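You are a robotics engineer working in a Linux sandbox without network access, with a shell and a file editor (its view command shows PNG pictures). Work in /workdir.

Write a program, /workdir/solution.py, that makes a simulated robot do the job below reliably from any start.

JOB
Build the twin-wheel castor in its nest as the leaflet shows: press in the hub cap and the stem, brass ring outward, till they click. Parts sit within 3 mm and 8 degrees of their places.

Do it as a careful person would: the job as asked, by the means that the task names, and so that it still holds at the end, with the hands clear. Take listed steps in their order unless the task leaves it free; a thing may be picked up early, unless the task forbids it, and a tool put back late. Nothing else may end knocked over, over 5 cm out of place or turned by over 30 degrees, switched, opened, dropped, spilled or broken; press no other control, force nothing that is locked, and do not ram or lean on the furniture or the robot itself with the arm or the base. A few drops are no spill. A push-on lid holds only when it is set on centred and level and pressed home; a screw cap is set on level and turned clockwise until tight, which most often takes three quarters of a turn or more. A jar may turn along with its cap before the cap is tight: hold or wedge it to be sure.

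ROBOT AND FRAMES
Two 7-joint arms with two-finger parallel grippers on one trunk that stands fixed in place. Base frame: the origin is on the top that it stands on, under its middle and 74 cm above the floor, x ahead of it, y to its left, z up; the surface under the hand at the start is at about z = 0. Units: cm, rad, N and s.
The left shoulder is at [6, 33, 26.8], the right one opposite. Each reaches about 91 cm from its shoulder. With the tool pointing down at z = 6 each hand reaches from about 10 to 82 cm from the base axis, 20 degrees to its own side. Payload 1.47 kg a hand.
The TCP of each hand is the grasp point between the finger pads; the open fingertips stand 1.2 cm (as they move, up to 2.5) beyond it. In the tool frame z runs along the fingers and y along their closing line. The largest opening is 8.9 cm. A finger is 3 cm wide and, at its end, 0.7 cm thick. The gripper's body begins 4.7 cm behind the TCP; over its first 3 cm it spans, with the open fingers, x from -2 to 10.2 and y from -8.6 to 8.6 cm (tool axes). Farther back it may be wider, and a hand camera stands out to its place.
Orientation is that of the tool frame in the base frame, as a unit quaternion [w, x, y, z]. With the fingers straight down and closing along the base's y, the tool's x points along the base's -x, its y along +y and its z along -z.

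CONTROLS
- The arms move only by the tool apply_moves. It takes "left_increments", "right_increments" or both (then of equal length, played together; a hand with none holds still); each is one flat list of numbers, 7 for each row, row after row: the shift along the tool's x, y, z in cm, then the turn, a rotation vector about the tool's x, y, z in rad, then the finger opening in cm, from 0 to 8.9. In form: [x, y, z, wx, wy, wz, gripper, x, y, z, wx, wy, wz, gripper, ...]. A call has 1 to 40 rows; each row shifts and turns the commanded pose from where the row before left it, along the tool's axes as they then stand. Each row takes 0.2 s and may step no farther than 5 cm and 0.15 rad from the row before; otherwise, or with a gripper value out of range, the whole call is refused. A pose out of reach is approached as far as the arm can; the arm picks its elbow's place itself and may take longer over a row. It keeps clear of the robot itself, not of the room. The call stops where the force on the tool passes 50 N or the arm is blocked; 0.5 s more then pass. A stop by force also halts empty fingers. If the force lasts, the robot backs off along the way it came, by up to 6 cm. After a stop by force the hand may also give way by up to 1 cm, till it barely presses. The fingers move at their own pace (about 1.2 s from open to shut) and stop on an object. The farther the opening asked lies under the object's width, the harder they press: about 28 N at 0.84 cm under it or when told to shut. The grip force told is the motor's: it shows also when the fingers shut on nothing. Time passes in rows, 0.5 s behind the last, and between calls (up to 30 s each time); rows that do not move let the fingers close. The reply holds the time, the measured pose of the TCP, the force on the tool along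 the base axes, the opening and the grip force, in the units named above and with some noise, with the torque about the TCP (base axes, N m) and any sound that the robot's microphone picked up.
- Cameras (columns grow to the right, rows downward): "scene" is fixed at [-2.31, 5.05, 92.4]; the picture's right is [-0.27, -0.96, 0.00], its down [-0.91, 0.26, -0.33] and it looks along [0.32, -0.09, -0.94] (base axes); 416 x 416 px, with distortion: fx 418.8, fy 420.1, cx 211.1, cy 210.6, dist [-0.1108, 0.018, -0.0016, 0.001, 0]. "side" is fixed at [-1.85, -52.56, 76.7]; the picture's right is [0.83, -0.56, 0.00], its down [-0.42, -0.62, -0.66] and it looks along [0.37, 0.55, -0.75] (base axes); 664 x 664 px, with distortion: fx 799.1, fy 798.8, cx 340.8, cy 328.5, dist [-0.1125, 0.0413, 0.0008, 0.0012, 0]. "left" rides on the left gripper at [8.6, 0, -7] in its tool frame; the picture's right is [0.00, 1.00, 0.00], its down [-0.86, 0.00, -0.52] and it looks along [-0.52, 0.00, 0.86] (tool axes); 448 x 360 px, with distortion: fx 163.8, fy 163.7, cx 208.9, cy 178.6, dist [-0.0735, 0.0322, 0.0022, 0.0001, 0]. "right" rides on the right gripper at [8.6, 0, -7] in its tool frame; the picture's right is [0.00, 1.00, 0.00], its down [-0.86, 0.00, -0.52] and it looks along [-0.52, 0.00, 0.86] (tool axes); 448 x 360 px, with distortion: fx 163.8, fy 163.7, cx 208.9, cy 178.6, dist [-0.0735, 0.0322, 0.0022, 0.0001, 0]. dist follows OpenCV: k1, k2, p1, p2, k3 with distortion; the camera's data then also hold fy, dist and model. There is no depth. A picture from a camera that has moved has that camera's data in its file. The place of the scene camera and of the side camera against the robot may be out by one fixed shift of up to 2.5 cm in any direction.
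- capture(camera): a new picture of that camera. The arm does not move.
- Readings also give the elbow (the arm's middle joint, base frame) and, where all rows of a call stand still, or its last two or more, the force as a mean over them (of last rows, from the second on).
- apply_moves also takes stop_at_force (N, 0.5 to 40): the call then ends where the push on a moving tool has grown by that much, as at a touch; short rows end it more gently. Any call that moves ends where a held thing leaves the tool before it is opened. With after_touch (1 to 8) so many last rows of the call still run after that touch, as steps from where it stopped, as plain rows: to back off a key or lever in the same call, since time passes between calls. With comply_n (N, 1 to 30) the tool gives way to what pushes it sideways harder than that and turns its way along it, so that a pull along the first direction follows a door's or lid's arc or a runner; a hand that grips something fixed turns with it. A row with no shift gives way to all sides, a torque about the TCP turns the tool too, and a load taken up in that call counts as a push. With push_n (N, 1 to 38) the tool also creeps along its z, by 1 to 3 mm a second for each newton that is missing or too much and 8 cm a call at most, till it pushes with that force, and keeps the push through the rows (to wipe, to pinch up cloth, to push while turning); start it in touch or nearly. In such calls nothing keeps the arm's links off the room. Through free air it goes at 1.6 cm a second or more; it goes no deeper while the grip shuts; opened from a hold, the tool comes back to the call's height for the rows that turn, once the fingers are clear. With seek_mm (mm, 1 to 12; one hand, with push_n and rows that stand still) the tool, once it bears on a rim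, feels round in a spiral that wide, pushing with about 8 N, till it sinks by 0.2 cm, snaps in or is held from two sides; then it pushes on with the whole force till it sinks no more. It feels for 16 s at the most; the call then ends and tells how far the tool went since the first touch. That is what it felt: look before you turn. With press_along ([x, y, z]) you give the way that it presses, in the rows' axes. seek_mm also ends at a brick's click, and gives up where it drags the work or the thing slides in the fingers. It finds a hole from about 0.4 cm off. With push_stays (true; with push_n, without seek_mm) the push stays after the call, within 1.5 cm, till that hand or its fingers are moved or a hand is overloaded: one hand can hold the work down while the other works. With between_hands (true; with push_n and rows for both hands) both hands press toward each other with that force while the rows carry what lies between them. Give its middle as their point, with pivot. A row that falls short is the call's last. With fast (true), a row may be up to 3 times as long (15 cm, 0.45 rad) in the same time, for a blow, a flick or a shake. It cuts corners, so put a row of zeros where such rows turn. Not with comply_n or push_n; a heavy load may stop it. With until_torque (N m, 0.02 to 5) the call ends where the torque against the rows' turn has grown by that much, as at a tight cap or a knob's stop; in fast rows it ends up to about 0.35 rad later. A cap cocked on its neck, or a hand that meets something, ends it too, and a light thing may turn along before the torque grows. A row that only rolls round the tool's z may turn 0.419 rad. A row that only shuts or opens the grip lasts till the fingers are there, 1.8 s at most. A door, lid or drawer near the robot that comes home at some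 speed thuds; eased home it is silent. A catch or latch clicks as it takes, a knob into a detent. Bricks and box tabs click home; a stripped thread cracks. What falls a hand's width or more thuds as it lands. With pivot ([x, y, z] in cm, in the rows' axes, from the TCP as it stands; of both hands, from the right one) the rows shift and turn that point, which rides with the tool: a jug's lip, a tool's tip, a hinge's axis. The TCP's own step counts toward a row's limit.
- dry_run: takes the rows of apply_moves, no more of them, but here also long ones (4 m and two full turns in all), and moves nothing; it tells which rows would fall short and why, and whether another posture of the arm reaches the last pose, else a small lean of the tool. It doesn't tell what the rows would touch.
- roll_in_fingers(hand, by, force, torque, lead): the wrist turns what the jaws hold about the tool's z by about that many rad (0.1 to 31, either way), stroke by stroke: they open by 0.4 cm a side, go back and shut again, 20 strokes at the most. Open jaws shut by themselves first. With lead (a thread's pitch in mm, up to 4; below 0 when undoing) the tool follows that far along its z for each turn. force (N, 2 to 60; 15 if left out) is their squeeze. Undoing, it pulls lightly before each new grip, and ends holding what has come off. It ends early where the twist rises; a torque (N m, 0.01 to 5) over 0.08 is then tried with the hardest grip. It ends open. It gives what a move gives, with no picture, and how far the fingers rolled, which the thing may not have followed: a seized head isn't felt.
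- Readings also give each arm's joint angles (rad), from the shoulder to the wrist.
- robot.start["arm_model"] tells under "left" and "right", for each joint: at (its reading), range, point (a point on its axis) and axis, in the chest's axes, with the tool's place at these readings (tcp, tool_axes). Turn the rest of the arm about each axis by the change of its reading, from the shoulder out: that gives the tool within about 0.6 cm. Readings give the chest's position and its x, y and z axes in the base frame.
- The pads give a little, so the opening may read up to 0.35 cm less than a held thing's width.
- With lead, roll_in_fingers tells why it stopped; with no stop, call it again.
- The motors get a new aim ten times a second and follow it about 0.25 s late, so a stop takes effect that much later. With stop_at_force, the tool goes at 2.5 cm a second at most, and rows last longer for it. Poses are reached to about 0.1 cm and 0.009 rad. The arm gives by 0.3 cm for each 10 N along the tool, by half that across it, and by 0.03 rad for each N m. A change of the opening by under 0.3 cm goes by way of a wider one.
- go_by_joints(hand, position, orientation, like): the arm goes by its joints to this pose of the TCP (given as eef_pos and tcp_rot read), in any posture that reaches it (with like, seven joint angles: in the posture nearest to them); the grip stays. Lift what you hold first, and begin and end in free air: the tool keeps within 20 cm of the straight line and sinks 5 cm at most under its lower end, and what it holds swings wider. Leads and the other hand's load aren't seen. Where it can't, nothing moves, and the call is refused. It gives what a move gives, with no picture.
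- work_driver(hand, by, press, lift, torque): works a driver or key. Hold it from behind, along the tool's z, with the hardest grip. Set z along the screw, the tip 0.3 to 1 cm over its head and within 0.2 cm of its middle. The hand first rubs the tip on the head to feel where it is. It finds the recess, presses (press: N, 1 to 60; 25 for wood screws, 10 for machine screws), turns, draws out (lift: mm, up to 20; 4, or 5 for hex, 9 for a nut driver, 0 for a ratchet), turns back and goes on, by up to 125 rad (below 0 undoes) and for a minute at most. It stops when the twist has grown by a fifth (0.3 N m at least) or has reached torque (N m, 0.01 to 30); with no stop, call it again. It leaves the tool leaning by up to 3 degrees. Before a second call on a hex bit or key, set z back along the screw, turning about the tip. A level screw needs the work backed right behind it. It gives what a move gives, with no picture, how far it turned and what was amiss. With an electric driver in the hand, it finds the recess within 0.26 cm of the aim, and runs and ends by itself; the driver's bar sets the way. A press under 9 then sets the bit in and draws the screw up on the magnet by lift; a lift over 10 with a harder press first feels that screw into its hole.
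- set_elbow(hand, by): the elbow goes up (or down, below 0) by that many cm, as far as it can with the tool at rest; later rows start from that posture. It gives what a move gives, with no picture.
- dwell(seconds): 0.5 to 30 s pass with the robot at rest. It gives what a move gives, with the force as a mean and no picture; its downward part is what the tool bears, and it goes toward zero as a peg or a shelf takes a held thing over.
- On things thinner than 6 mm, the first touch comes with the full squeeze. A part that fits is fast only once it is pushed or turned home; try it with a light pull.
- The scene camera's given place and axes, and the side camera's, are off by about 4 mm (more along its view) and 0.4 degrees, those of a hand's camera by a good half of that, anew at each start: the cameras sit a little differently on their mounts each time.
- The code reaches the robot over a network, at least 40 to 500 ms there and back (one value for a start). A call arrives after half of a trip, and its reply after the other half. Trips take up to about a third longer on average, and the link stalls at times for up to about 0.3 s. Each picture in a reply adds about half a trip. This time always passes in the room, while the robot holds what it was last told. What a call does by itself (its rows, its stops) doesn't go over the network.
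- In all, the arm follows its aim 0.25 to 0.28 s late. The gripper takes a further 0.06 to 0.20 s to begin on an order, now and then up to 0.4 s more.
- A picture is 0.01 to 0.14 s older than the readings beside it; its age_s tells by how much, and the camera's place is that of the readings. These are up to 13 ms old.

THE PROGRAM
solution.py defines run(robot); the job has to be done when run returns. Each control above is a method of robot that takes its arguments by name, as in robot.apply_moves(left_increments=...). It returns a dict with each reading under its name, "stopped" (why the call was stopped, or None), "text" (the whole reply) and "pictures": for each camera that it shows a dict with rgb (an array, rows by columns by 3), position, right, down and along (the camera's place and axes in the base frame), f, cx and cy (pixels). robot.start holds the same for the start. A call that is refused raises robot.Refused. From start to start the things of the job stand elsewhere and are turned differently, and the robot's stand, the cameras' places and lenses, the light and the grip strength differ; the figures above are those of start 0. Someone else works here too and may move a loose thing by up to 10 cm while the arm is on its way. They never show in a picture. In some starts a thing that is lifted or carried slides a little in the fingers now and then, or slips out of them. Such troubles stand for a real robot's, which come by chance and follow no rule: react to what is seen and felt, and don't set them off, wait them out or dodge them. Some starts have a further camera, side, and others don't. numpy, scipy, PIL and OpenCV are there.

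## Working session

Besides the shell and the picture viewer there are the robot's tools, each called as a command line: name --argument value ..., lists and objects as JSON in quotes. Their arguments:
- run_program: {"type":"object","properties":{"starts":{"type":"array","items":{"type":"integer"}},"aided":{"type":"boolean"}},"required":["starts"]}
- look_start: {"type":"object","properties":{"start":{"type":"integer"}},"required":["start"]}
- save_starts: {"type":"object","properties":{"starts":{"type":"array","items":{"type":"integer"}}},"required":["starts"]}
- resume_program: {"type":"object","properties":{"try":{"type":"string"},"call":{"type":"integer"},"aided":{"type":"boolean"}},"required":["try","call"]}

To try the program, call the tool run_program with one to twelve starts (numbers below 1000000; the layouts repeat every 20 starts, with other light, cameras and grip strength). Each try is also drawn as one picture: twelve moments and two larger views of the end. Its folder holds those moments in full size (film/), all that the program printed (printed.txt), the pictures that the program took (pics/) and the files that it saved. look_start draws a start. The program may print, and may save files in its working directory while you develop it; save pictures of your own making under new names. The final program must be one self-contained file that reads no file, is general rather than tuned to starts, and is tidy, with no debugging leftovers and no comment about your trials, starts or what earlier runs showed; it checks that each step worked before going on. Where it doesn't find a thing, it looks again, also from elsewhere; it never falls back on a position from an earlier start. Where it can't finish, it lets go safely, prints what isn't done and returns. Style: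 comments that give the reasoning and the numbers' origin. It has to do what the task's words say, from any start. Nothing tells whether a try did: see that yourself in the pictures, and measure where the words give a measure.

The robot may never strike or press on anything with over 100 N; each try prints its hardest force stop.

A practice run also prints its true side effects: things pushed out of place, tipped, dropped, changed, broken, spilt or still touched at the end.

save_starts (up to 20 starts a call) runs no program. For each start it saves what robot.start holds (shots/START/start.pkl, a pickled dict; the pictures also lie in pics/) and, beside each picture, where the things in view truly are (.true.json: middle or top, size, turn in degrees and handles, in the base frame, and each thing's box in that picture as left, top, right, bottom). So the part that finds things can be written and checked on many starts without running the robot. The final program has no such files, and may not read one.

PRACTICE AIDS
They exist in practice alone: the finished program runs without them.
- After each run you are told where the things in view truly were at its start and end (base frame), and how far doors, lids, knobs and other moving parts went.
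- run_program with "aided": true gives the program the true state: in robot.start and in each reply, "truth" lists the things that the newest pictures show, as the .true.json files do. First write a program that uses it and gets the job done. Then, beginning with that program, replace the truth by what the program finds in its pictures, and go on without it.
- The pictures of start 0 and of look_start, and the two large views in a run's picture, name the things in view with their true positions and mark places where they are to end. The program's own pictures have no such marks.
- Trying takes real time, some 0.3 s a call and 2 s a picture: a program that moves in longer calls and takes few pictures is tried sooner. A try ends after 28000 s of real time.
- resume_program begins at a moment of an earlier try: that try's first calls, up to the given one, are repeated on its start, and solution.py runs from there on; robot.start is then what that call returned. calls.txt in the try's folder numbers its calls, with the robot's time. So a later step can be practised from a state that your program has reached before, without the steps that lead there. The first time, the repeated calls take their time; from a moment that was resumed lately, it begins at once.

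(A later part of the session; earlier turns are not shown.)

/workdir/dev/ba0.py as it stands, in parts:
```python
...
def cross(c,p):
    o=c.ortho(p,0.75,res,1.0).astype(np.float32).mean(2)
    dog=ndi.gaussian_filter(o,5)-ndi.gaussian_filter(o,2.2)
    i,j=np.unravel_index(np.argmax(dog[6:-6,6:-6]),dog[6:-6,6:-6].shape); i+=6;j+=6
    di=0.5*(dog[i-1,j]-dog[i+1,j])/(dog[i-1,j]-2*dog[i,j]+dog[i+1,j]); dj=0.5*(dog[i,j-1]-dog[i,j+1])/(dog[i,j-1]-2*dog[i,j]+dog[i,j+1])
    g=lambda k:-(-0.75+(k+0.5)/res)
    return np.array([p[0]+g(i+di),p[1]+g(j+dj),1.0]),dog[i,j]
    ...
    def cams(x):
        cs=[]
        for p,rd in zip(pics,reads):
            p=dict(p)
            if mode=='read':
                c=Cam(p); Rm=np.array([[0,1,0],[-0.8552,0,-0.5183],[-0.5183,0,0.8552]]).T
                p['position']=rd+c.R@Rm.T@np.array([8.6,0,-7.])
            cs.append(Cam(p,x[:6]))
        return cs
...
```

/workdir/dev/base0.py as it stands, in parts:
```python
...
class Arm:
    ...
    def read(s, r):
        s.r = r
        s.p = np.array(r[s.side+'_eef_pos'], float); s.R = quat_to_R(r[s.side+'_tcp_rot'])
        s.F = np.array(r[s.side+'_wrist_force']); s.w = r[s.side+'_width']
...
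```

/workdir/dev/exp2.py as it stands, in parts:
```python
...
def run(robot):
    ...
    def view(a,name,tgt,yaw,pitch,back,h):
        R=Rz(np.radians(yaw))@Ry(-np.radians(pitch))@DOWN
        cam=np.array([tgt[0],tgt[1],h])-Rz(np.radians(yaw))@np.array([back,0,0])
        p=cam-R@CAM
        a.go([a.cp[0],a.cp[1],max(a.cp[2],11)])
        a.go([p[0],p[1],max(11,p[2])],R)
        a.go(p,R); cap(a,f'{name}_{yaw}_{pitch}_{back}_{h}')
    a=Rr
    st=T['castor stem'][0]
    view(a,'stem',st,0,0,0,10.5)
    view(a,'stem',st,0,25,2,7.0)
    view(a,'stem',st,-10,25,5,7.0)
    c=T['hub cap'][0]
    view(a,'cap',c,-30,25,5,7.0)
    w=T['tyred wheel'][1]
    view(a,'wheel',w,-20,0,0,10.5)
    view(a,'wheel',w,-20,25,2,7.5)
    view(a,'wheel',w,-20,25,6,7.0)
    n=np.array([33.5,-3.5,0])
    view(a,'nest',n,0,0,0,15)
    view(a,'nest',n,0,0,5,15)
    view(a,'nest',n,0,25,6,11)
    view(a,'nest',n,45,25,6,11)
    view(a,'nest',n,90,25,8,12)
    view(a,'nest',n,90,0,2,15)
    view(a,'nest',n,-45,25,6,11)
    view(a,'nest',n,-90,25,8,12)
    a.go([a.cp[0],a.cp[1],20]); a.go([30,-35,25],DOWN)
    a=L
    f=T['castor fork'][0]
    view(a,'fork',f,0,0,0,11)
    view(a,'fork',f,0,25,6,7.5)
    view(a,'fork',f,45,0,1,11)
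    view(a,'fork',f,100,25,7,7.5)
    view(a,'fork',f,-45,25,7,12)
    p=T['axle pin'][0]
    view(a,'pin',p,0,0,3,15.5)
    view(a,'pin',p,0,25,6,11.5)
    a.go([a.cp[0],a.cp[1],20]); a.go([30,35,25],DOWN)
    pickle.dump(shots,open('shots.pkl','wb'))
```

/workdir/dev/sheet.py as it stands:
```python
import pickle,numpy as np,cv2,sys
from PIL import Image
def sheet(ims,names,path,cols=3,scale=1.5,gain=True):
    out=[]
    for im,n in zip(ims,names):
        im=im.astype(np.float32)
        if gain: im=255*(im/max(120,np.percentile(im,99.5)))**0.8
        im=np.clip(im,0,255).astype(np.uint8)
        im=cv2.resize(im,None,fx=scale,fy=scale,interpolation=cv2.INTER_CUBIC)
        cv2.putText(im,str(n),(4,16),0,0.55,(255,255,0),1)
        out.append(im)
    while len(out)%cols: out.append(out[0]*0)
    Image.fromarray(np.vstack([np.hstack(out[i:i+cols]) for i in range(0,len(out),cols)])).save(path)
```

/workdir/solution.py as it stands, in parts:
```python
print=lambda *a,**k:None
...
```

View /workdir/v/a.png

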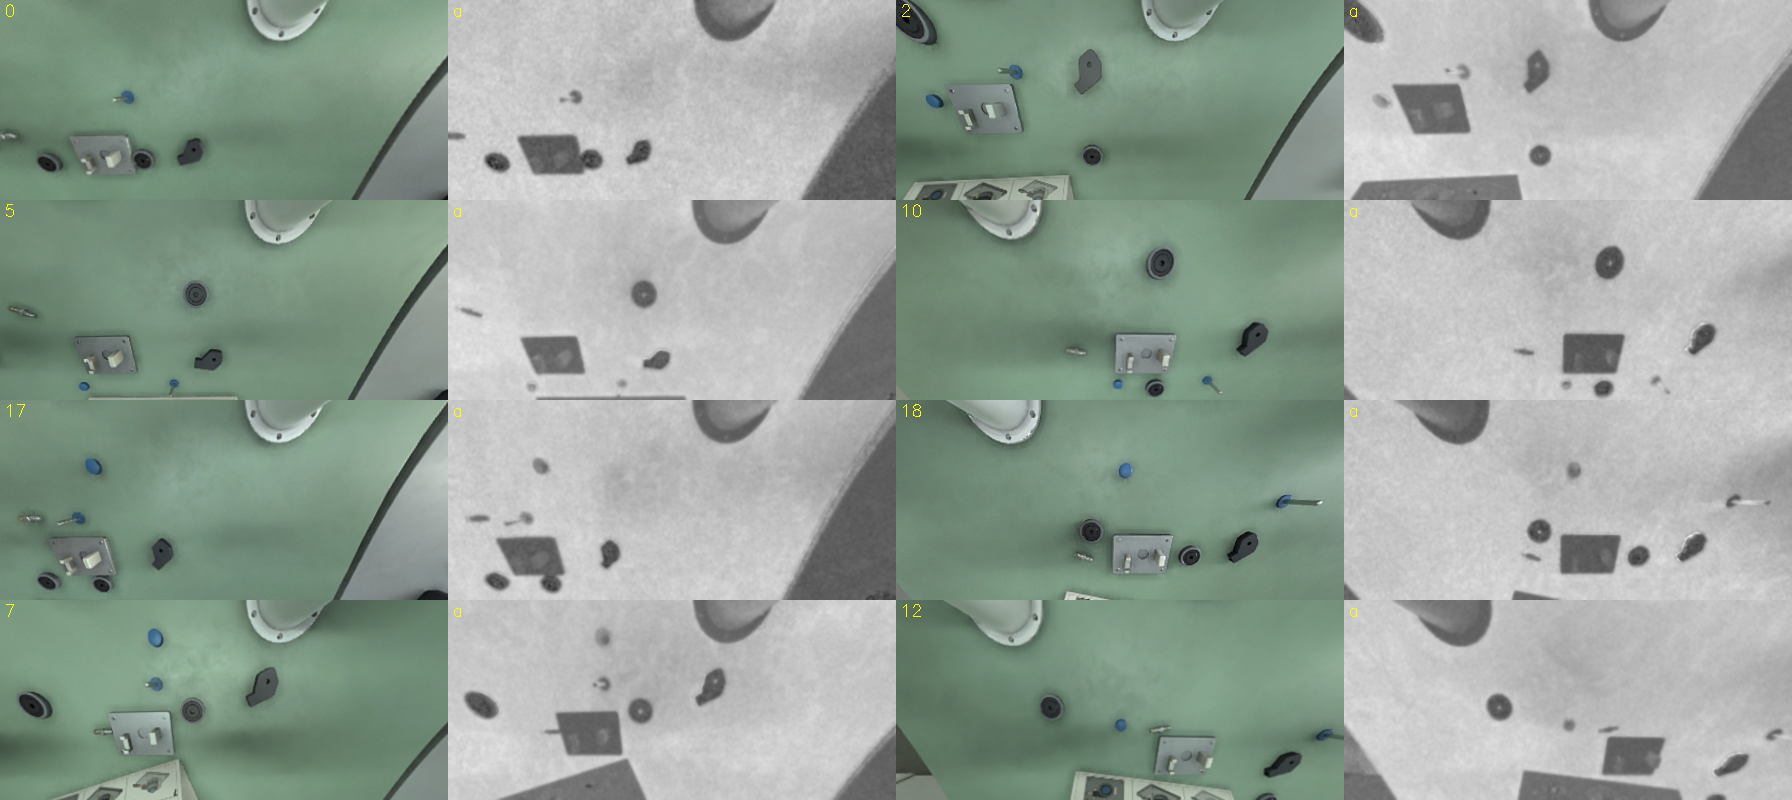

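```bash
cd /workdir; mkdir -p src; cat > src/a_head.py <<'E'
"""Builds the twin-wheel castor in its nest, in the leaflet's order:
axle pin, wheel, fork, wheel, hub cap, stem.

Units are cm, rad and N.  Everything is found with the two hand cameras.  The
nest's plate serves as the pattern on which each camera's mount is calibrated;
the parts are located by fitting their known outlines to the edges in a picture,
on the table and again in the fingers just before they go in.
"""
import cv2
import numpy as np
from scipy import ndimage
from scipy.optimize import least_squares
from scipy.spatial.transform import Rotation


# ------------------------------------------------------------------ geometry

def turn(vector):
    return Rotation.from_rotvec(vector).as_matrix()


def turn_of(matrix):
    return Rotation.from_matrix(matrix).as_rotvec()


def wrap(angle):
    return (angle + np.pi) % (2 * np.pi) - np.pi


def unit(vectors):
    return vectors / np.maximum(np.linalg.norm(vectors, axis=-1, keepdims=True), 1e-9)


class Pose:
    """A rigid placement: pose(points) maps points, a @ b chains two placements."""

    def __init__(self, pos=(0, 0, 0), rot=None):
        self.pos = np.array(pos, float)
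        self.rot = np.eye(3) if rot is None else rot

    @staticmethod
    def flat(x, y, yaw=0.0, z=0.0):
        c, s = np.cos(yaw), np.sin(yaw)
        return Pose((x, y, z), np.array([[c, -s, 0], [s, c, 0], [0, 0, 1]]))

    @staticmethod
    def nudge(six):
        return Pose(six[:3], turn(six[3:]))

    def __call__(self, points):
        return np.asarray(points, float) @ self.rot.T + self.pos

    def __matmul__(self, other):
        return Pose(self(other.pos), self.rot @ other.rot)

    def moved(self, shift):
        return Pose(self.pos + shift, self.rot)

    @property
    def inv(self):
        return Pose(-self.rot.T @ self.pos, self.rot.T)

    @property
    def yaw(self):
        """Heading of the y axis, which stays level when a tool or a held part is pitched."""
        return np.arctan2(-self.rot[0, 1], self.rot[1, 1])


UP = np.array([0.0, 0.0, 1.0])
POINTING_DOWN = Pose(rot=np.diag([-1.0, 1.0, -1.0]))


def tool_pose(x, y, z, yaw):
    """Fingers straight down; at yaw 0 they close along y and the camera is on the robot's side."""
    return Pose.flat(x, y, yaw, z) @ POINTING_DOWN


def rounded_outline(corners, radii, spacing):
    """Points and outward normals round a counter-clockwise polygon with rounded corners."""
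    corners = np.array(corners, float)
    line = []
    for i, (corner, radius) in enumerate(zip(corners, radii)):
        back, ahead = unit(corners[i - 1] - corner), unit(corners[(i + 1) % len(corners)] - corner)
        half = np.arccos(back @ ahead) / 2
        centre = corner + unit(back + ahead) * radius / np.sin(half)
        first, last = (corner + side * radius / np.tan(half) - centre for side in (back, ahead))
        line += [centre + radius * unit(first + t * (last - first)) for t in np.linspace(0, 1, 9)]
    line = np.array(line + line[:1])
    run = np.r_[0, np.cumsum(np.linalg.norm(np.diff(line, axis=0), axis=1))]

    def at(distance):
        return np.stack([np.interp(distance % run[-1], run, line[:, k]) for k in (0, 1)], 1)

    marks = np.linspace(0, run[-1], int(run[-1] / spacing), endpoint=False)
    along = unit(at(marks + 0.02) - at(marks - 0.02))
    return at(marks), np.stack([along[:, 1], -along[:, 0]], 1)


def circle(radius, count):
    angles = np.linspace(0, 2 * np.pi, count, endpoint=False)
    normals = np.stack([np.cos(angles), np.sin(angles)], 1)
    return radius * normals, normals


def at_height(points, z):
    return np.c_[points, np.broadcast_to(z, len(points))]


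def patch(x0, x1, y0, y1, z, spacing=0.3):
    """A level rectangle as a grid of points."""
    x, y = np.meshgrid(np.linspace(x0, x1, int((x1 - x0) / spacing) + 2),
                       np.linspace(y0, y1, int((y1 - y0) / spacing) + 2))
    return at_height(np.c_[x.ravel(), y.ravel()], z)


def filled(outline, z):
    """An outline that is star-shaped about its mean, as points all over its top."""
    middle = outline.mean(0)
    return at_height(np.vstack([middle + k * (outline - middle) for k in (1, 0.7, 0.35)]), z)

E
cat > src/b_shapes.py <<'E'

# -------------------------------------------------------------------- shapes
# Sizes were measured in calibrated close-ups.  Each shape has its own frame,
# which in the finished castor is turned like the nest's.  The nest's frame has
# its origin on the table under the pocket, the post on +y, the cradle on -y.

PLATE_TOP = 1.2
PLATE_MIDDLE = np.array([0.4, -0.38])
PLATE_HALF = np.array([4.8, 6.6])
SCREWS = at_height(PLATE_MIDDLE + np.array([[1, 1], [1, -1], [-1, -1], [-1, 1]]) * [3.77, 5.5], PLATE_TOP)
POST = (-1.2, 1.2, 2.7, 3.95, PLATE_TOP + 4.0)          # x from, x to, y from, y to, top
CRADLE = (-0.15, 3.75, -4.3, -3.3, PLATE_TOP + 2.4)

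PIN_LENGTH, PIN_HEAD, PIN_RADIUS = 5.9, 0.4, 0.4
WHEEL_HEIGHT, FORK_HEIGHT, CAP_HEIGHT = 1.5, 1.8, 1.1
STEM_HALF, STEM_RADIUS, STEM_AXIS = 2.25, 0.55, 0.7      # it lies on a flat of its collar
COLLAR_HALF, RING_AT, RING_HALF = 0.3, -1.53, 0.15
SOCKET_X, SOCKET_Y = 1.8, -4.4                           # the socket's mouth in the fork's frame

LEAFLET_WIDTH, LEAFLET_HEIGHT, LEAFLET_RUN, LEAFLET_DEPTH = 42.0, 26.5, 14.0, 19.3

# What rises from the inside of an edge to its outside, as weights on red, green and blue.
LIGHTER = np.array([0.25, 0.5, 0.25])
GREENER = np.array([-1.5, 3.0, -1.5])
LESS_BLUE = np.array([0.7, 0.3, -1.0])
LESS_BRASS = np.array([-1.2, -0.3, 1.5])


class Edges:
    """Points on a shape's visible edges, with their tangents and outward directions."""

    def __init__(self, points, tangents, outward, colour, rim):
        self.points, self.tangents, self.outward = points, tangents, outward
        self.colour = np.broadcast_to(colour, points.shape)
        self.rim = np.broadcast_to(rim, len(points))     # part of the outer silhouette?

    def __add__(self, other):
        return Edges(*(np.concatenate([mine, getattr(other, name)]) for name, mine in vars(self).items()))

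    def only(self, chosen):
        return Edges(*(values[chosen] for values in vars(self).values()))


def level_edge(outline, z, colour, rim=False):
    points, normals = outline
    return Edges(at_height(points, z), at_height(normals[:, ::-1] * [-1, 1], 0.0),
                 at_height(normals, 0.0), colour, rim)


def silhouette(outline, profile, eye, colour):
    """Silhouette of an upright prism whose wall follows (inset, height) pairs, seen from eye."""
    points, normals = outline
    inset, height = np.array(profile).T
    out = np.sum((points - eye[:2]) * normals, 1)[:, None] - inset
    level = np.argmax(out / np.maximum(eye[2] - height, 0.1), axis=1)
    return level_edge((points - inset[level, None] * normals, normals), height[level], colour, True)


def filleted(height, foot, top):
    """The wall profile of a prism whose lower and upper edges are rounded by these radii."""
    angles = np.linspace(0, np.pi / 2, 5)
    return ([(foot * (1 - np.sin(a)), foot * (1 - np.cos(a))) for a in angles]
            + [(top * (1 - np.cos(a)), height - top * (1 - np.sin(a))) for a in angles])


class Plate:
    name, cue, yaws = "nest", "grey", np.radians(np.arange(-30, 31, 3))
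    outline = rounded_outline(PLATE_MIDDLE + np.array([[1, -1], [1, 1], [-1, 1], [-1, -1]]) * PLATE_HALF,
                              [0.6] * 4, 0.6)
    middle, radius = np.r_[PLATE_MIDDLE, 0.6], 8.0
    top = np.vstack([patch(*(PLATE_MIDDLE[0] + PLATE_HALF[0] * np.array([-1, 1])),
                           *(PLATE_MIDDLE[1] + PLATE_HALF[1] * np.array([-1, 1])), PLATE_TOP),
                     patch(*POST), patch(*CRADLE)])

    def edges(self, eye):
        return silhouette(self.outline, filleted(PLATE_TOP, 0.0, 0.08), eye, GREENER)


class Wheel:
    name, cue, yaws = "wheel", "grey", [0.0]
    outline = circle(2.5, 48)
    middle, radius, top = np.array([0, 0, 0.75]), 2.5, filled(outline[0], WHEEL_HEIGHT)

    def edges(self, eye):
        # The black hub inside the grey tyre gives the sharpest circle.
        return (silhouette(self.outline, filleted(WHEEL_HEIGHT, 0.25, 0.25), eye, GREENER)
                + level_edge(circle(2.05, 64), WHEEL_HEIGHT, LIGHTER))


class Fork:
    name, cue, yaws = "fork", "grey", np.radians(np.arange(0, 360, 8))
    outline = rounded_outline([(2.9, -4.4), (2.9, 0.35), (1.0, 1.85), (-1.9, 1.85), (-1.9, -1.0),
                               (0.75, -2.8), (0.75, -4.4)], [0.1, 0.7, 0.7, 0.7, 0.7, 0.05, 0.1], 0.3)
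    middle, radius, top = np.array([0.7, -0.9, 0.9]), 3.0, filled(outline[0], FORK_HEIGHT)

    def edges(self, eye):
        return (silhouette(self.outline, filleted(FORK_HEIGHT, 0.08, 0.08), eye, LIGHTER)
                + level_edge(circle(0.43, 20), FORK_HEIGHT, LIGHTER))


class Cap:
    name, cue, yaws = "hub cap", "blue", [0.0]
    outline = circle(1.2, 40)
    middle, radius, top = np.array([0, 0, 0.55]), 1.2, filled(outline[0], CAP_HEIGHT)

    def edges(self, eye):
        return silhouette(self.outline, filleted(CAP_HEIGHT, 0.05, 0.25), eye, LESS_BLUE)


class Pin:
    name, cue, yaws = "axle pin", "blue", [0.0]
    outline = circle(1.2, 40)
    middle, radius = np.array([0, 0, 0.2]), 1.2
    top = np.vstack([filled(outline[0], PIN_HEAD), filled(circle(PIN_RADIUS, 12)[0], PIN_LENGTH)])

    def edges(self, eye):
        rim = silhouette(self.outline, filleted(PIN_HEAD, 0.08, 0.08), eye, LESS_BLUE)
        # Leave out the stretch of the head that the shank hides.
        sight = eye - rim.points
        t = np.clip(-np.sum(rim.points[:, :2] * sight[:, :2], 1) / np.sum(sight[:, :2] ** 2, 1),
                    0, PIN_LENGTH / abs(eye[2]))
        return rim.only(np.linalg.norm(rim.points[:, :2] + t[:, None] * sight[:, :2], axis=1) > PIN_RADIUS + 0.15)


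class Stem:
    """Lies along y, the plain end on +y and the brass ring on -y; the origin is under the collar."""
    name, cue, yaws = "stem", "grey", np.radians(np.arange(0, 360, 8))
    middle, radius = np.array([0, 0, STEM_AXIS]), 1.6
    top = np.vstack([patch(-STEM_RADIUS, STEM_RADIUS, -STEM_HALF, STEM_HALF, STEM_AXIS + STEM_RADIUS),
                     patch(-0.8, 0.8, -COLLAR_HALF, COLLAR_HALF, 2 * STEM_AXIS)])

    def edges(self, eye):
        axis = np.array([0.0, 1.0, 0.0])
        facing = unit((eye - self.middle) * [1, 0, 1])
        side = np.cross(axis, facing)

        def arc(y, radius, angles, outward, colour, rim):
            radial = np.outer(np.cos(angles), facing) + np.outer(np.sin(angles), side)
            return Edges(self.middle + y * axis + radius * radial, np.cross(axis, radial),
                         np.tile(outward * axis, (len(angles), 1)), colour, rim)

        stations = np.r_[np.linspace(-1.9, -0.6, 7), np.linspace(0.6, 1.8, 7)]
        edges = arc(RING_AT + RING_HALF, STEM_RADIUS, np.linspace(-1, 1, 7), 1, LESS_BRASS, False)
        edges += arc(RING_AT - RING_HALF, STEM_RADIUS, np.linspace(-1, 1, 7), -1, LESS_BRASS, False)
        for sign in (1, -1):
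            edges += Edges(self.middle + np.outer(stations, axis) + sign * STEM_RADIUS * side,
                           np.tile(axis, (len(stations), 1)), np.tile(sign * side, (len(stations), 1)),
                           GREENER, True)
            # The silhouette of an end is its upper rim, or its lower one where the end face shows.
            lower = np.pi if sign * eye[1] > STEM_HALF else 0.0
            edges += arc(sign * STEM_HALF, 0.38, lower + np.linspace(-0.8, 0.8, 5), sign, GREENER, True)
        return edges


PLATE, WHEEL, FORK, CAP, PIN, STEM = Plate(), Wheel(), Fork(), Cap(), Pin(), Stem()

E
cat > src/c_view.py <<'E'

# ------------------------------------------------------------------- the hand

CAMERA_ON_TOOL = Pose((8.6, 0, -7.0), np.array([[0, -0.8552, -0.5183], [1, 0, 0], [0, -0.5183, 0.8552]]))
WIDEST = 8.9


def finger_reach(opening):
    """How far the tips stand beyond the TCP: they swing on 5.5 cm links, 1.2 cm open, 2.5 cm shut."""
    return np.sqrt(5.5 ** 2 - (opening / 2 - 0.9) ** 2) - 3.0


def hand_boxes(opening):
    """The hand as boxes in the tool frame: x from, x to, |y| from, |y| to, lowest z."""
    pad, tip = opening / 2, finger_reach(opening)
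    return [(-1.5, 1.5, pad, pad + 0.7, tip),            # the thin end of a finger
            (-1.5, 1.5, pad, pad + 1.3, tip - 1.0),
            (-1.5, 1.5, pad, pad + 3.4, tip - 3.6),      # its knuckle
            (-2.0, 2.0, 0.0, 8.6, -4.7),                 # links
            (-4.0, 4.0, 0.0, 5.0, -6.0),                 # body
            (0.0, 10.5, 0.0, 2.0, -4.7),                 # camera
            (-7.0, 5.5, 0.0, 5.5, -10.0)]                # wrist


# ------------------------------------------------------------------- pictures

def sample(image, pixels):
    """Bilinear values of an image at an array of (column, row) places."""
    where = pixels.reshape(-1, 2).T[::-1]
    planes = image.reshape(image.shape[:2] + (-1,))
    values = [ndimage.map_coordinates(planes[..., k], where, order=1, mode="nearest") for k in range(planes.shape[2])]
    return np.stack(values, -1).reshape(pixels.shape[:-1] + image.shape[2:])


class View:
    """A hand camera's picture, with the tool pose at which it was taken."""

    def __init__(self, picture, tool, opening, mount):
        self.tool, self.opening = tool, opening
        self.focal = np.array([picture["f"], picture.get("fy", picture["f"])])
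        self.centre = np.array([picture["cx"], picture["cy"]])
        self.dist = np.array(picture.get("dist", np.zeros(5)), float)
        self.remount(mount)
        rgb = np.asarray(picture["rgb"], np.float32)
        self.open_view = self._clear_of_hand(rgb.shape[:2])
        self._compare_with_table(rgb)

    def remount(self, mount):
        self.camera = self.tool @ CAMERA_ON_TOOL @ Pose.nudge(mount)

    def project(self, points):
        local = (np.asarray(points, float) - self.camera.pos) @ self.camera.rot
        depth = np.maximum(local[..., 2], 0.05)
        x, y = np.clip(local[..., 0] / depth, -3, 3), np.clip(local[..., 1] / depth, -3, 3)
        k1, k2, p1, p2, k3 = self.dist
        r2 = x * x + y * y
        gain = 1 + r2 * (k1 + r2 * (k2 + r2 * k3))
        return np.stack([x * gain + 2 * p1 * x * y + p2 * (r2 + 2 * x * x),
                         y * gain + p1 * (r2 + 2 * y * y) + 2 * p2 * x * y], -1) * self.focal + self.centre

    def scale(self, point):
        """Pixels per cm at a point."""
        return self.focal[0] / max((point - self.camera.pos) @ self.camera.rot[:, 2], 1.0)

    def sees(self, pixels):
        return sample(self.open_view, pixels) > 0.5

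    def hull(self, points, grow=0):
        """Mask of the convex hull of some points."""
        mask = np.zeros(self.open_view.shape, np.uint8)
        cv2.fillConvexPoly(mask, cv2.convexHull(np.round(self.project(points)).astype(np.int32)), 1)
        return cv2.dilate(mask, np.ones((2 * grow + 1,) * 2, np.uint8)) > 0

    def _clear_of_hand(self, size):
        self.open_view = np.zeros(size, np.float32)
        clear = np.zeros(size, bool)
        clear[2:int(self.centre[1] + 0.66 * self.focal[1]), 2:-2] = True    # lower down is the hand's body
        for x0, x1, y0, y1, tip in hand_boxes(self.opening)[:3]:
            for sign in (1, -1):
                corners = [(x, sign * y, z) for x in (x0, x1) for y, z in
                           ((y0, tip), (y1, tip), (y0, -6.0), (y1 + 1.5, -6.0))]
                clear &= ~self.hull(self.tool(corners), 1)
        return clear.astype(np.float32)

    def _compare_with_table(self, rgb):
        """Cues that ignore exposure, colour cast and shadow: log colour ratios against the green top."""
        logs = np.log(cv2.GaussianBlur(rgb, (0, 0), 0.8) + 6)
        green = logs @ np.float32([-0.5, 1, -0.5])
        clear = self.open_view > 0
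        # Grey things are 0.15 to 0.2 less green than the top, which is the greenest large area.
        table = clear & (green > np.percentile(green[clear], 85) - 0.075)
        typical = np.median(logs[table], axis=0)
        weight = table.astype(np.float32)
        local = ((cv2.GaussianBlur(logs * weight[..., None], (0, 0), 14) + 0.02 * typical)
                 / (cv2.GaussianBlur(weight, (0, 0), 14)[..., None] + 0.02))
        ratio = logs - local
        blue = np.clip((ratio[..., 2] - ratio[..., 0] - 0.15) / 0.5, 0, 1)
        grey = np.clip(ratio @ np.float32([0.5, -1, 0.5]) / 0.16, 0, 1)
        self.cues = {"blue": blue, "grey": grey * (1 - blue)}
        self.shade = ratio.mean(2)
        # White balance: the top gets its colour under neutral light.
        self.image = rgb * (np.float32([0.90, 1.12, 0.97]) / np.maximum(np.exp(typical) - 6, 10))

    def in_picture(self, edges, pose):
        """Pixel places and outward unit normals of a shape's edges."""
        points = pose(edges.points)
        pixels = self.project(points)
        along = unit(self.project(points + 0.02 * edges.tangents @ pose.rot.T) - pixels)
        normals = along[:, ::-1] * [1, -1]
        outward = self.project(points + 0.02 * edges.outward @ pose.rot.T) - pixels
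        return pixels, normals * np.where(np.sum(normals * outward, 1) < 0, -1, 1)[:, None]

    def trace(self, shape, pose, reach):
        """Finds each edge point's colour step within `reach` pixels along its normal.

        Returns the edges in sight, where their steps lie, their normals and which were found.
        """
        edges = shape.edges(pose.inv(self.camera.pos))
        pixels, normals = self.in_picture(edges, pose)
        seen = self.sees(pixels + normals) & self.sees(pixels - normals)
        edges, pixels, normals = edges.only(seen), pixels[seen], normals[seen]
        offsets = np.arange(-reach - 1.5, reach + 1.6, 0.5)
        lines = pixels[:, None] + offsets[:, None] * normals[:, None]
        across = 0.7 * (normals[:, ::-1] * [1, -1])[:, None]
        colours = sum(sample(self.image, lines + k * across) for k in (-1, 0, 1)) / 3
        profile = np.einsum("nsc,nc->ns", colours, edges.colour)
        slope = profile[:, 4:] + profile[:, 3:-1] - profile[:, 1:-3] - profile[:, :-4]
        offsets = offsets[2:-2]
        best = 1 + np.argmax((slope * np.exp(-0.3 * (offsets / reach) ** 2))[:, 1:-1], axis=1)
        before, peak, after = (slope[np.arange(len(best)), best + k] for k in (-1, 0, 1))
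        shift = offsets[best] + 0.5 * np.clip(0.5 * (before - after) / np.minimum(before - 2 * peak + after, -1e-6), -1, 1)
        found = (peak > 0.05) & (peak >= np.maximum(before, after) - 0.01)
        return edges, pixels + shift[:, None] * normals, normals, found


def fit(view, shape, place, start, spread, reaches=(3.0, 2.0, 1.5)):
    """Adjusts the parameters of place(parameters) -> Pose till the shape's edges meet the picture's.

    `spread` is how far each parameter is expected to lie from `start`.  Returns the
    parameters and the share of the edge points in sight that agree within 0.8 pixel.
    """
    start = values = np.array(start, float)
    agreement = 0.0
    for reach in reaches:
        edges, targets, normals, found = view.trace(shape, place(values), reach)
        if found.sum() < 10:
            return values, 0.0

        def misses(trial):
            return np.sum((view.project(place(trial)(edges.points)) - targets) * normals, 1)[found]

        def cost(trial):
            # Cauchy weighting, so that glints and neighbours count little.
            miss = misses(trial) / (0.25 * reach)
            return np.r_[np.sign(miss) * np.sqrt(np.log1p(miss ** 2)), (trial - start) / spread]

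        values = least_squares(cost, values, method="lm", x_scale=np.array(spread, float), max_nfev=60).x
        agreement = np.sum(np.abs(misses(values)) < 0.8) / len(found)
    return values, agreement

E
cat > src/d_find.py <<'E'

# ------------------------------------------------------------ finding things

class Sighting:
    def __init__(self, shape, pose, quality):
        self.shape, self.pose, self.quality = shape, pose, quality

    @property
    def middle(self):
        return self.pose(self.shape.middle)

    def overlaps(self, other):
        return np.linalg.norm((self.middle - other.middle)[:2]) < 0.75 * (self.shape.radius + other.shape.radius)


def contrast(view, shape, pose, shifts, usable):
    """For each pixel shift of the silhouette: how much more of the shape's cue lies inside than outside."""
    edges = shape.edges(pose.inv(view.camera.pos))
    pixels, normals = view.in_picture(edges.only(edges.rim), pose)
    step = max(1.3, 0.28 * view.scale(pose.pos)) * normals
    inner, outer = pixels - step + shifts[:, None], pixels + step + shifts[:, None]
    cue = view.cues[shape.cue]
    seen = sample(usable, inner) * sample(usable, outer)
    return np.sum((sample(cue, inner) - sample(cue, outer)) * seen, 1) / np.maximum(seen.sum(1), 0.6 * len(pixels))


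def locate(view, shape, around, within, usable=None, yaws=None, z=0.0):
    """The best placement of a shape that lies flat with its middle about `within` of `around`."""
    usable = view.open_view if usable is None else usable
    centre = np.r_[around[:2], z + shape.middle[2]]
    count = int(np.ceil(within / 0.25))
    grid = patch(-within, within, -within, within, 0.0, within / count)
    shifts = view.project(centre + grid) - view.project(centre)
    best = (-np.inf, None)
    for yaw in shape.yaws if yaws is None else yaws:
        pose = Pose.flat(0, 0, yaw)
        pose = pose.moved(centre - pose(shape.middle))
        scores = contrast(view, shape, pose, shifts, usable)
        if shape is STEM:
            scores += 0.5 * brassiness(view, pose, shifts)
        if scores.max() > best[0]:
            best = (scores.max(), np.r_[(pose.pos + grid[scores.argmax()])[:2], yaw])
    spread = (0.3, 0.3, 0.1 if len(shape.yaws) > 1 else 1e-4)
    reach = float(np.clip(0.3 * view.scale(centre), 1.5, 4.0))
    values, agreement = fit(view, shape, lambda v: Pose.flat(*v, z), best[1], spread, (reach, 2.0, 1.5))
    pose = Pose.flat(*values, z)
    return Sighting(shape, pose, contrast(view, shape, pose, np.zeros((1, 2)), usable)[0] * (1 + agreement) / 2)


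def brassiness(view, pose, shifts=np.zeros((1, 2))):
    """How much yellower a stem is at its ring's place than at the same place on its other end."""
    def yellow(y):
        colour = sample(view.image, view.project(pose([(x, y, STEM_AXIS + 0.5) for x in (-0.2, 0, 0.2)]))
                        + shifts[:, None]).mean(1)
        return -(colour @ LESS_BRASS) / (colour.mean(1) + 0.1)
    return np.clip(yellow(RING_AT) - yellow(-RING_AT), -0.5, 0.5)


def shank_evidence(view, pose):
    """How clearly a thin upright shank stands on a blue disc: its colour against both flanks."""
    axis = pose(at_height(np.zeros((12, 2)), np.linspace(0.8, PIN_LENGTH - 0.2, 12)))
    side = unit(np.cross(view.camera.pos - pose.pos, pose.rot[:, 2]) + 1e-6)
    lanes = sample(view.image, view.project(axis[:, None] + np.outer([-0.9, -0.25, 0, 0.25, 0.9], side)))
    apart = np.minimum(*(np.linalg.norm(lanes[:, 1:4] - lanes[:, k, None], axis=2) for k in (0, 4)))
    return np.median(apart.max(1))


class TopMap:
    """The table top as a grid of 0.25 cm cells, onto which a picture's cues can be laid."""
    CELL = 0.25
    x, y = np.meshgrid(np.arange(0, 66, CELL), np.arange(-56, 56, CELL), indexing="ij")

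    @classmethod
    def of(cls, view, images, z):
        pixels = view.project(np.stack([cls.x, cls.y, np.full_like(cls.x, z)], -1)).astype(np.float32)
        return [cv2.remap(image, pixels[..., 0], pixels[..., 1], cv2.INTER_LINEAR) for image in images]

    @classmethod
    def mean_over(cls, values, weight, region, least):
        """At each cell, the weighted mean of the values over region(dx, dy) about it."""
        span = np.arange(-96, 97) * cls.CELL
        kernel = region(*np.meshgrid(span, span, indexing="ij")).astype(np.float32)
        rows, columns = (np.abs(np.nonzero(kernel.any(axis))[0] - 96).max() for axis in (1, 0))
        kernel = kernel[96 - rows:97 + rows, 96 - columns:97 + columns] / kernel.sum()
        total, share = (cv2.filter2D(image, -1, kernel, borderType=cv2.BORDER_CONSTANT)
                        for image in (values * weight, weight))
        return total / np.maximum(share, least)

    @classmethod
    def peaks(cls, score, floor, count):
        found = np.argwhere((score == ndimage.maximum_filter(score, 9)) & (score > floor))
        found = found[np.argsort(-score[tuple(found.T)])][:count]
        return [np.array([cls.x[i, j], cls.y[i, j]]) for i, j in found]


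def find_nest(view):
    """The plate is the one grey rectangle of its size with green all round it."""
    grey, seen = TopMap.of(view, (view.cues["grey"], view.open_view), PLATE_TOP)
    score = (TopMap.mean_over(grey, seen, lambda x, y: (abs(x) < 4) & (abs(y) < 5.8), 0.9)
             - TopMap.mean_over(grey, seen, lambda x, y: abs(np.maximum(abs(x) - 4.8, abs(y) - 6.6) - 1.2) < 0.6, 0.5))
    found = [locate(view, PLATE, peak, 1.5) for peak in TopMap.peaks(score, 0.35, 3)]
    return max(found, key=lambda sighting: sighting.quality, default=None)


def find_leaflet(views, nest):
    """The middle of the leaflet's foot: a 42 cm line with green before it and paper behind."""
    grey = seen = 0
    for view in views:
        usable = view.open_view * ~view.hull(nest(PLATE.top), 1)
        cue, weight = TopMap.of(view, (view.cues["grey"], usable), 0.0)
        grey, seen = grey + cue * weight, seen + weight
    grey, seen = grey / np.maximum(seen, 1e-3), np.minimum(seen, 1) * (TopMap.x > 20)
    best = (0.35, None)
    for yaw in np.radians(np.arange(-30, 31, 1.5)):
        def strip(near, far, inner, outer):
            def region(x, y):
                depth, aside = x * np.cos(yaw) + y * np.sin(yaw), abs(y * np.cos(yaw) - x * np.sin(yaw))
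                return (depth > near) & (depth < far) & (aside >= inner) & (aside < outer)
            return TopMap.mean_over(grey, seen, region, 0.5)
        half = LEAFLET_WIDTH / 2
        score = strip(0, 1.2, 0, half) - strip(-1.2, 0, 0, half) - 0.1 * strip(0, 1.2, half, half + 2)
        if score.max() > best[0]:
            best = (score.max(), Pose.flat(*TopMap.peaks(score, 0, 1)[0], yaw))
    return best[1]


def leaflet_points(pose):
    """The leaning face and the stand behind it, taken 1 cm wider at each end."""
    half = LEAFLET_WIDTH / 2 + 1
    points = patch(0, LEAFLET_DEPTH, -half, half, 0.0, 0.7)
    points[:, 2] = LEAFLET_HEIGHT * np.minimum(points[:, 0] / LEAFLET_RUN, 1) + 0.3
    return pose(points)


def find_parts(view, hidden):
    """Every loose part that lies in a picture outside the convex point sets `hidden`."""
    usable = view.open_view.copy()
    for points in hidden:
        usable[view.hull(points)] = 0
    sightings = []
    for cue, radius, shapes, floor in (("blue", 1.0, (CAP, PIN), 0.25), ("grey", 2.0, (WHEEL, FORK), 0.35),
                                       ("grey", 1.0, (STEM,), 0.12)):
        values, seen = TopMap.of(view, (view.cues[cue], usable), 0.7)
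        score = (TopMap.mean_over(values, seen, lambda x, y: np.hypot(x, y) < radius, 0.8)
                 - TopMap.mean_over(values, seen, lambda x, y: abs(np.hypot(x, y) - radius - 1.8) < 0.5, 0.5))
        for peak in TopMap.peaks(score, floor, 10):
            if any(np.linalg.norm(peak - known.middle[:2]) < known.shape.radius + 0.3 for known in sightings):
                continue
            best = identify(view, [locate(view, shape, peak, 1.0, usable) for shape in shapes])
            if best.quality > LEAST_QUALITY[best.shape] and not any(best.overlaps(known) for known in sightings):
                sightings.append(best)
    return sightings


def identify(view, guesses):
    """Chooses among the shapes that were fitted to one spot."""
    by_shape = {guess.shape: guess for guess in guesses}
    if PIN in by_shape:
        # Pin head and cap are the same blue disc; the shank tells them apart.
        return by_shape[PIN if shank_evidence(view, by_shape[PIN].pose) > 0.1 else CAP]
    return max(guesses, key=lambda guess: guess.quality)


LEAST_QUALITY = {PLATE: 0.4, WHEEL: 0.4, FORK: 0.4, CAP: 0.35, PIN: 0.3, STEM: 0.2}

E
cat > dev/lib.py <<'E'
import glob,pickle,json,sys,time
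import numpy as np
from PIL import Image
sys.path.insert(0,'/workdir/dev')
from sheet import sheet
src=''.join(open(f).read() for f in sorted(glob.glob('/workdir/src/[a-y]_*.py')))
exec(compile(src,'src','exec'),globals())
def given_tool(p):
    M=np.array([p['right'],p['down'],p['along']],float).T
    u,_,vt=np.linalg.svd(M)
    return Pose(p['position'],u@vt)@CAMERA_ON_TOOL.inv
def truth(s):
    th={}
    for f in glob.glob(f'/workdir/shots/{s%20}/pics/*.true.json'):
        for t in json.load(open(f))['things']: th[(t['name'],tuple(t['centre']))]=t
    return list(th.values())
NAMES={'axle pin':PIN,'tyred wheel':WHEEL,'castor fork':FORK,'hub cap':CAP,'castor stem':STEM}
def draw(view,items,scale=3,crop=None,half=45):
    im=np.clip(255*(np.maximum(view.image,0)*0.55)**0.75,0,255).astype(np.uint8)
    im=cv2.resize(im,None,fx=scale,fy=scale,interpolation=cv2.INTER_CUBIC)
    for shape,pose in items:
        e=shape.edges(pose.inv(view.camera.pos))
        for uv in view.project(pose(e.points)):
            c=np.round((uv+0.5)*scale-0.5).astype(int)
            if abs(c).max()<1e4: cv2.circle(im,(int(c[0]),int(c[1])),1,(255,0,0),-1)
    if crop is not None:
        c=((view.project(crop)+0.5)*scale).astype(np.float32)
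        im=cv2.getRectSubPix(im,(2*half*scale,2*half*scale),(float(np.clip(c[0],0,im.shape[1]-1)),float(np.clip(c[1],0,im.shape[0]-1))))
    return im
E
cat > dev/t_survey.py <<'E'
from lib import *
def column(x,y,r,h): return np.vstack([at_height(circle(r,16)[0]+[x,y],z) for z in (0,h)])
for s in range(20):
    t0=time.time()
    f=sorted(glob.glob(f'/workdir/runs/00[67]_start{s}/shots.pkl'))[-1]
    sh=pickle.load(open(f,'rb'))
    views=[View(p,given_tool(p),8.9,np.zeros(6)) for _,p,_ in sh]
    nests=[find_nest(v) for v in views]
    nest=max([n for n in nests if n],key=lambda n:n.quality)
    t1=time.time()
    leaf=find_leaflet(views,nest.pose)
    T=truth(s); lt=[t for t in T if t['name']=='leaflet'][0]
    ly=np.radians(lt['yaw']+90); lp=Pose.flat(*lt['centre'][:2],ly)([-9.65,0,0])
    t2=time.time()
    line=f"{s} nest {[ (n.pose.pos[:2].round(1).tolist(),round(np.degrees(n.pose.yaw)),round(n.quality,2)) if n else None for n in nests]} leaf err "
    line+=str(None if leaf is None else (leaf.inv(lp)[:2].round(1),round(np.degrees(leaf.yaw-ly),1)))
    print(line.replace('np.float64',''))
    for v,sg in zip(views,(1,-1)):
        hid=[nest.pose(np.vstack([at_height(PLATE.outline[0],z) for z in (0,PLATE_TOP)])),nest.pose(np.vstack([patch(*POST),patch(*POST[:4],1)])),nest.pose(np.vstack([patch(*CRADLE),patch(*CRADLE[:4],1)])),column(6,33,7,25),column(6,-33,7,25),column(0,0,6,10)]
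        if leaf is not None: hid.append(leaflet_points(leaf))
        ss=find_parts(v,hid); out=[]; used=set()
        for g in ss:
            m=[(np.linalg.norm(g.middle[:2]-t['centre'][:2]),i) for i,t in enumerate(T) if t['name'] in NAMES]
            d,i=min(m); ok=NAMES[T[i]['name']] is g.shape and d<1.2
            if ok: used.add(i)
            ex=''
            if g.shape in(PIN,CAP): ex=f' sh{shank_evidence(v,g.pose):.2f}'
            if g.shape is STEM: ex=f" y{np.degrees(wrap(g.pose.yaw-np.radians(T[i]['yaw']))):.0f}"
            if g.shape is FORK: ex=f" y{np.degrees(wrap(g.pose.yaw-np.radians(T[i]['yaw']-90))):.0f}"
            out.append(f"{'' if ok else 'FALSE '+str(g.middle[:2].round())}{g.shape.name[-4:]} {g.quality:.2f}{ex}")
        print('     ',' | '.join(out),' MISSED' ,[(t['name'][-4:],t['centre'][1]) for i,t in enumerate(T) if t['name'] in NAMES and i not in used])
print(t1-t0,t2-t1,time.time()-t2)
E
cd dev; python3 t_survey.py
```

```text
0 nest [([32.8, -3.3], 0, (0.42)), ([32.8, -3.4], 0, (0.39))] leaf err (array([ 0.1, -0.1]), (-0.5))
       pin 0.68 sh0.30 | heel 0.49 | heel 0.48 | fork 0.43 y-6 | stem 0.25 y6  MISSED [(' cap', -29.6)]
       cap 0.60 sh0.09 |  pin 0.55 sh0.62 | heel 0.45 | heel 0.42 | FALSE [35. 17.]stem 0.20 y75 | stem 0.24 y-10  MISSED [('fork', 16.7)]
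1 nest [([32.8, 11.9], 0, (0.5)), ([33.1, 12.3], 0, (0.32))] leaf err (array([-0.2, -0.2]), (0.5))
      FALSE [31. 21.] pin 0.82 sh0.11 |  pin 0.58 sh0.37 | heel 0.51 | heel 0.45 | FALSE [35. 39.]stem 0.22 y93 | stem 0.35 y-0 | FALSE [48. -6.]stem 0.24 y12  MISSED [('fork', 38.6), (' cap', 20.7)]
       cap 0.48 sh0.07 |  pin 0.51 sh0.80 | heel 0.47 | stem 0.37 y1 | FALSE [59. -8.]stem 0.22 y97  MISSED [('heel', 27.2), ('fork', 38.6)]
2 nest [([22.8, -3.4], 0, (0.38)), ([22.6, -2.7], 0, (0.4))] leaf err (array([-0.1,  0.5]), (0.0))
       cap 0.41 sh0.03 |  pin 0.70 sh0.48 | heel 0.47 | FALSE [48. 12.]stem 0.22 y140  MISSED [('heel', -9.8), ('fork', 17.7), ('stem', -18.5)]
      FALSE [ 21. -13.] pin 0.74 sh0.16 |  pin 0.62 sh0.67 | heel 0.48 | stem 0.22 y1  MISSED [('heel', 18.2), ('fork', 17.7), (' cap', -13.7)]
3 nest [([32.7, 1.6], 0, (0.38)), ([33.4, 2.0], -1, (0.36))] leaf err (array([-0.3,  0.3]), (1.0))
       cap 0.48 sh0.01 |  pin 0.37 sh1.02 | heel 0.42 | heel 0.48 | stem 0.29 y1  MISSED [('fork', 22.2)]
       cap 0.46 sh0.13 |  pin 0.47 sh0.47 | heel 0.40 | FALSE [63. -9.]stem 0.22 y-141 | FALSE [38. -5.]stem 0.22 y28  MISSED [('heel', 4.7), ('fork', 22.2), ('stem', -6.3)]
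4 nest [([33.0, 1.7], 0, (0.36)), ([33.0, 2.1], 0, (0.4))] leaf err (array([-0.3,  0.5]), (-0.5))
       pin 0.63 sh0.41 | heel 0.41 | heel 0.42 | stem 0.28 y2  MISSED [('fork', 27.9), (' cap', -24.2)]
      FALSE [ 22. -24.] pin 0.78 sh0.15 |  pin 0.59 sh0.57 | heel 0.45 | FALSE [31. 31.]stem 0.20 y-9 | stem 0.27 y-1  MISSED [('heel', 11.8), ('fork', 27.9), (' cap', -24.2)]
5 nest [([32.9, -3.4], 0, (0.36)), ([32.9, -2.8], 0, (0.43))] leaf err (array([-0.,  0.]), (0.0))
       cap 0.47 sh0.02 |  pin 0.66 sh0.33 | stem 0.26 y1  MISSED [('heel', 18.6), ('heel', -33.6), ('fork', 21.0)]
       cap 0.46 sh0.08 |  pin 0.54 sh0.31 | heel 0.47 | stem 0.21 y4  MISSED [('heel', 18.6), ('fork', 21.0)]
6 nest [([32.8, 12.1], 0, (0.41)), ([33.0, 12.3], 0, (0.34))] leaf err (array([-0.2,  0.1]), (-1.5))
       cap 0.59 sh0.06 |  pin 0.57 sh0.30 | heel 0.48 | heel 0.44 | fork 0.41 y7 | stem 0.33 y-1  MISSED []
      FALSE [37.  4.] pin 0.59 sh0.12 |  pin 0.45 sh0.69 | heel 0.47 | stem 0.32 y2  MISSED [('heel', 15.5), ('fork', 30.6), (' cap', 3.8)]
7 nest [([28.0, 6.9], 0, (0.41)), ([27.8, 7.3], 0, (0.31))] leaf err (array([-0. ,  0.5]), (0.0))
      FALSE [12. 12.] pin 0.70 sh0.15 |  pin 0.43 sh0.53 | stem 0.26 y-0  MISSED [('heel', 17.8), ('heel', -14.4), ('fork', 31.0), (' cap', 11.9)]
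       cap 0.42 sh0.02 |  pin 0.64 sh0.60 | stem 0.27 y1  MISSED [('heel', 17.8), ('heel', -14.4), ('fork', 31.0)]
8 nest [([33.1, 1.9], 0, (0.49)), ([32.9, 1.7], 0, (0.41))] leaf err (array([-0.1,  0.4]), (-0.5))
       cap 0.64 sh0.04 |  pin 0.63 sh0.16 | heel 0.46 | heel 0.47 | stem 0.29 y2 | FALSE [63. 16.]stem 0.27 y132  MISSED [('fork', 21.6)]
       cap 0.52 sh0.13 |  pin 0.46 sh0.29 | heel 0.41 | heel 0.41 | stem 0.27 y1  MISSED [('fork', 21.6)]
9 nest [([33.0, 2.1], 0, (0.41)), ([33.3, 2.3], 0, (0.35))] leaf err (array([-0.4, -0.7]), (-1.0))
       cap 0.51 sh0.08 |  pin 0.58 sh0.37 | stem 0.25 y-3  MISSED [('heel', 19.9), ('heel', -3.0), ('fork', 22.3)]
       cap 0.44 sh0.10 |  pin 0.52 sh0.55  MISSED [('heel', 19.9), ('heel', -3.0), ('fork', 22.3), ('stem', -15.3)]
10 nest [([32.6, -7.8], 0, (0.38)), ([32.6, -7.8], 0, (0.49))] leaf err (array([0.1, 0.7]), (1.0))
       cap 0.43 sh0.03 |  pin 0.59 sh0.28 | heel 0.48 | heel 0.41 | stem 0.33 y-1 | FALSE [ 49. -24.]stem 0.24 y-4  MISSED [('fork', 15.2)]
       cap 0.55 sh0.06 |  pin 0.69 sh0.47 | heel 0.42 | heel 0.56 | stem 0.32 y1  MISSED [('fork', 15.2)]
11 nest [([27.9, 1.8], 0, (0.45)), ([27.6, 1.7], 0, (0.39))] leaf err (array([0.1, 0.6]), (1.0))
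       cap 0.67 sh0.05 |  pin 0.57 sh0.27 | heel 0.58 | stem 0.34 y3 | FALSE [30. 11.]stem 0.22 y-91  MISSED [('heel', -29.6), ('fork', 12.4)]
      FALSE [ 19. -10.] pin 0.73 sh0.20 |  pin 0.49 sh0.41 | heel 0.53 | heel 0.41 | stem 0.22 y9 | FALSE [ 41. -10.]stem 0.24 y-143  MISSED [('fork', 12.4), (' cap', -10.3)]
12 nest [([33.1, 1.8], 0, (0.46)), ([33.2, 1.8], 0, (0.38))] leaf err (array([-0.3,  0.7]), (0.5))
       cap 0.58 sh0.05 |  pin 0.45 sh0.20 | stem 0.30 y0  MISSED [('heel', 29.0), ('heel', -27.8), ('fork', 26.6)]
      FALSE [ 27. -14.] pin 0.70 sh0.18 |  pin 0.44 sh0.43 | heel 0.51 | stem 0.25 y-2  MISSED [('heel', 29.0), ('fork', 26.6), (' cap', -13.6)]
13 nest [([27.8, 16.9], 0, (0.44)), ([27.7, 18.0], 0, (0.32))] leaf err (array([-0.1, -0.3]), (0.0))
       cap 0.51 sh0.03 |  pin 0.63 sh0.30 | heel 0.42 | heel 0.51 | stem 0.30 y2  MISSED [('fork', 41.3)]
       cap 0.70 sh0.08 |  pin 0.69 sh0.19 | heel 0.45 | stem 0.26 y4  MISSED [('heel', 26.1), ('fork', 41.3)]
14 nest [([32.7, 6.8], 0, (0.5)), ([32.9, 7.2], 1, (0.33))] leaf err (array([-0.1, -0.1]), (0.0))
      FALSE [26.  7.] pin 0.74 sh0.13 |  pin 0.60 sh0.20 | heel 0.53 | heel 0.48 | stem 0.34 y1  MISSED [('fork', 30.5), (' cap', 7.2)]
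      FALSE [26.  8.] pin 0.73 sh0.18 |  pin 0.49 sh0.60 | heel 0.42 | stem 0.34 y1  MISSED [('heel', 15.7), ('fork', 30.5), (' cap', 7.2)]
15 nest [([33.2, 1.8], 0, (0.36)), ([33.0, 1.9], 0, (0.39))] leaf err (array([-0.1,  1.2]), (0.5))
       cap 0.52 sh0.03 |  pin 0.54 sh0.29 | heel 0.46 | heel 0.48 | stem 0.35 y2  MISSED [('fork', 17.5)]
      FALSE [23. -6.] pin 0.69 sh0.14 |  pin 0.60 sh0.46 | heel 0.45 | stem 0.25 y-2  MISSED [('heel', 5.5), ('fork', 17.5), (' cap', -6.6)]
16 nest [([32.7, 1.4], 0, (0.41)), ([32.9, 1.9], 0, (0.38))] leaf err (array([-0.2,  0.7]), (-0.0))
       cap 0.60 sh0.04 |  pin 0.59 sh0.41 | heel 0.43 | heel 0.45 | stem 0.32 y-1 | FALSE [63. 24.]stem 0.26 y-167  MISSED [('fork', 24.4)]
      FALSE [24. -8.] pin 0.69 sh0.15 |  pin 0.62 sh0.50 | heel 0.53 | heel 0.43 | stem 0.32 y-1  MISSED [('fork', 24.4), (' cap', -8.2)]
17 nest [([32.9, -8.2], 0, (0.39)), ([33.3, -8.0], 0, (0.43))] leaf err (array([-0.4, -0. ]), (-1.0))
       cap 0.58 sh0.11 |  pin 0.73 sh0.25 | heel 0.51 | heel 0.47 | fork 0.42 y-4 | stem 0.32 y1  MISSED []
       cap 0.60 sh0.13 |  pin 0.59 sh0.31 | heel 0.48 | heel 0.44 | stem 0.23 y-0  MISSED [('fork', 10.0)]
18 nest [([32.7, -8.0], 1, (0.44)), ([32.8, -8.2], 1, (0.51))] leaf err (array([0.2, 0.5]), (0.5))
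       cap 0.74 sh0.06 |  pin 0.45 sh0.94 | heel 0.55 | heel 0.50 | FALSE [33. 15.]stem 0.20 y68 | stem 0.28 y7  MISSED [('fork', 15.1)]
      FALSE [ 16. -13.] pin 0.90 sh0.19 |  pin 0.45 sh0.78 | heel 0.47 | heel 0.52 | stem 0.24 y1  MISSED [('fork', 15.1), (' cap', -12.9)]
19 nest [([28.0, 6.9], 0, (0.45)), ([27.9, 7.4], 0, (0.39))] leaf err (array([-0.2,  0.6]), (0.5))
      FALSE [13. 18.] pin 0.77 sh0.24 |  pin 0.49 sh0.47 | heel 0.46 | heel 0.43 | stem 0.30 y0  MISSED [('fork', 21.9), (' cap', 17.9)]
       cap 0.47 sh0.04 | heel 0.49 | heel 0.42 | stem 0.34 y1  MISSED [(' pin', 29.6), ('fork', 21.9)]
0.641864538192749 2.494901418685913 3.6498489379882812
```

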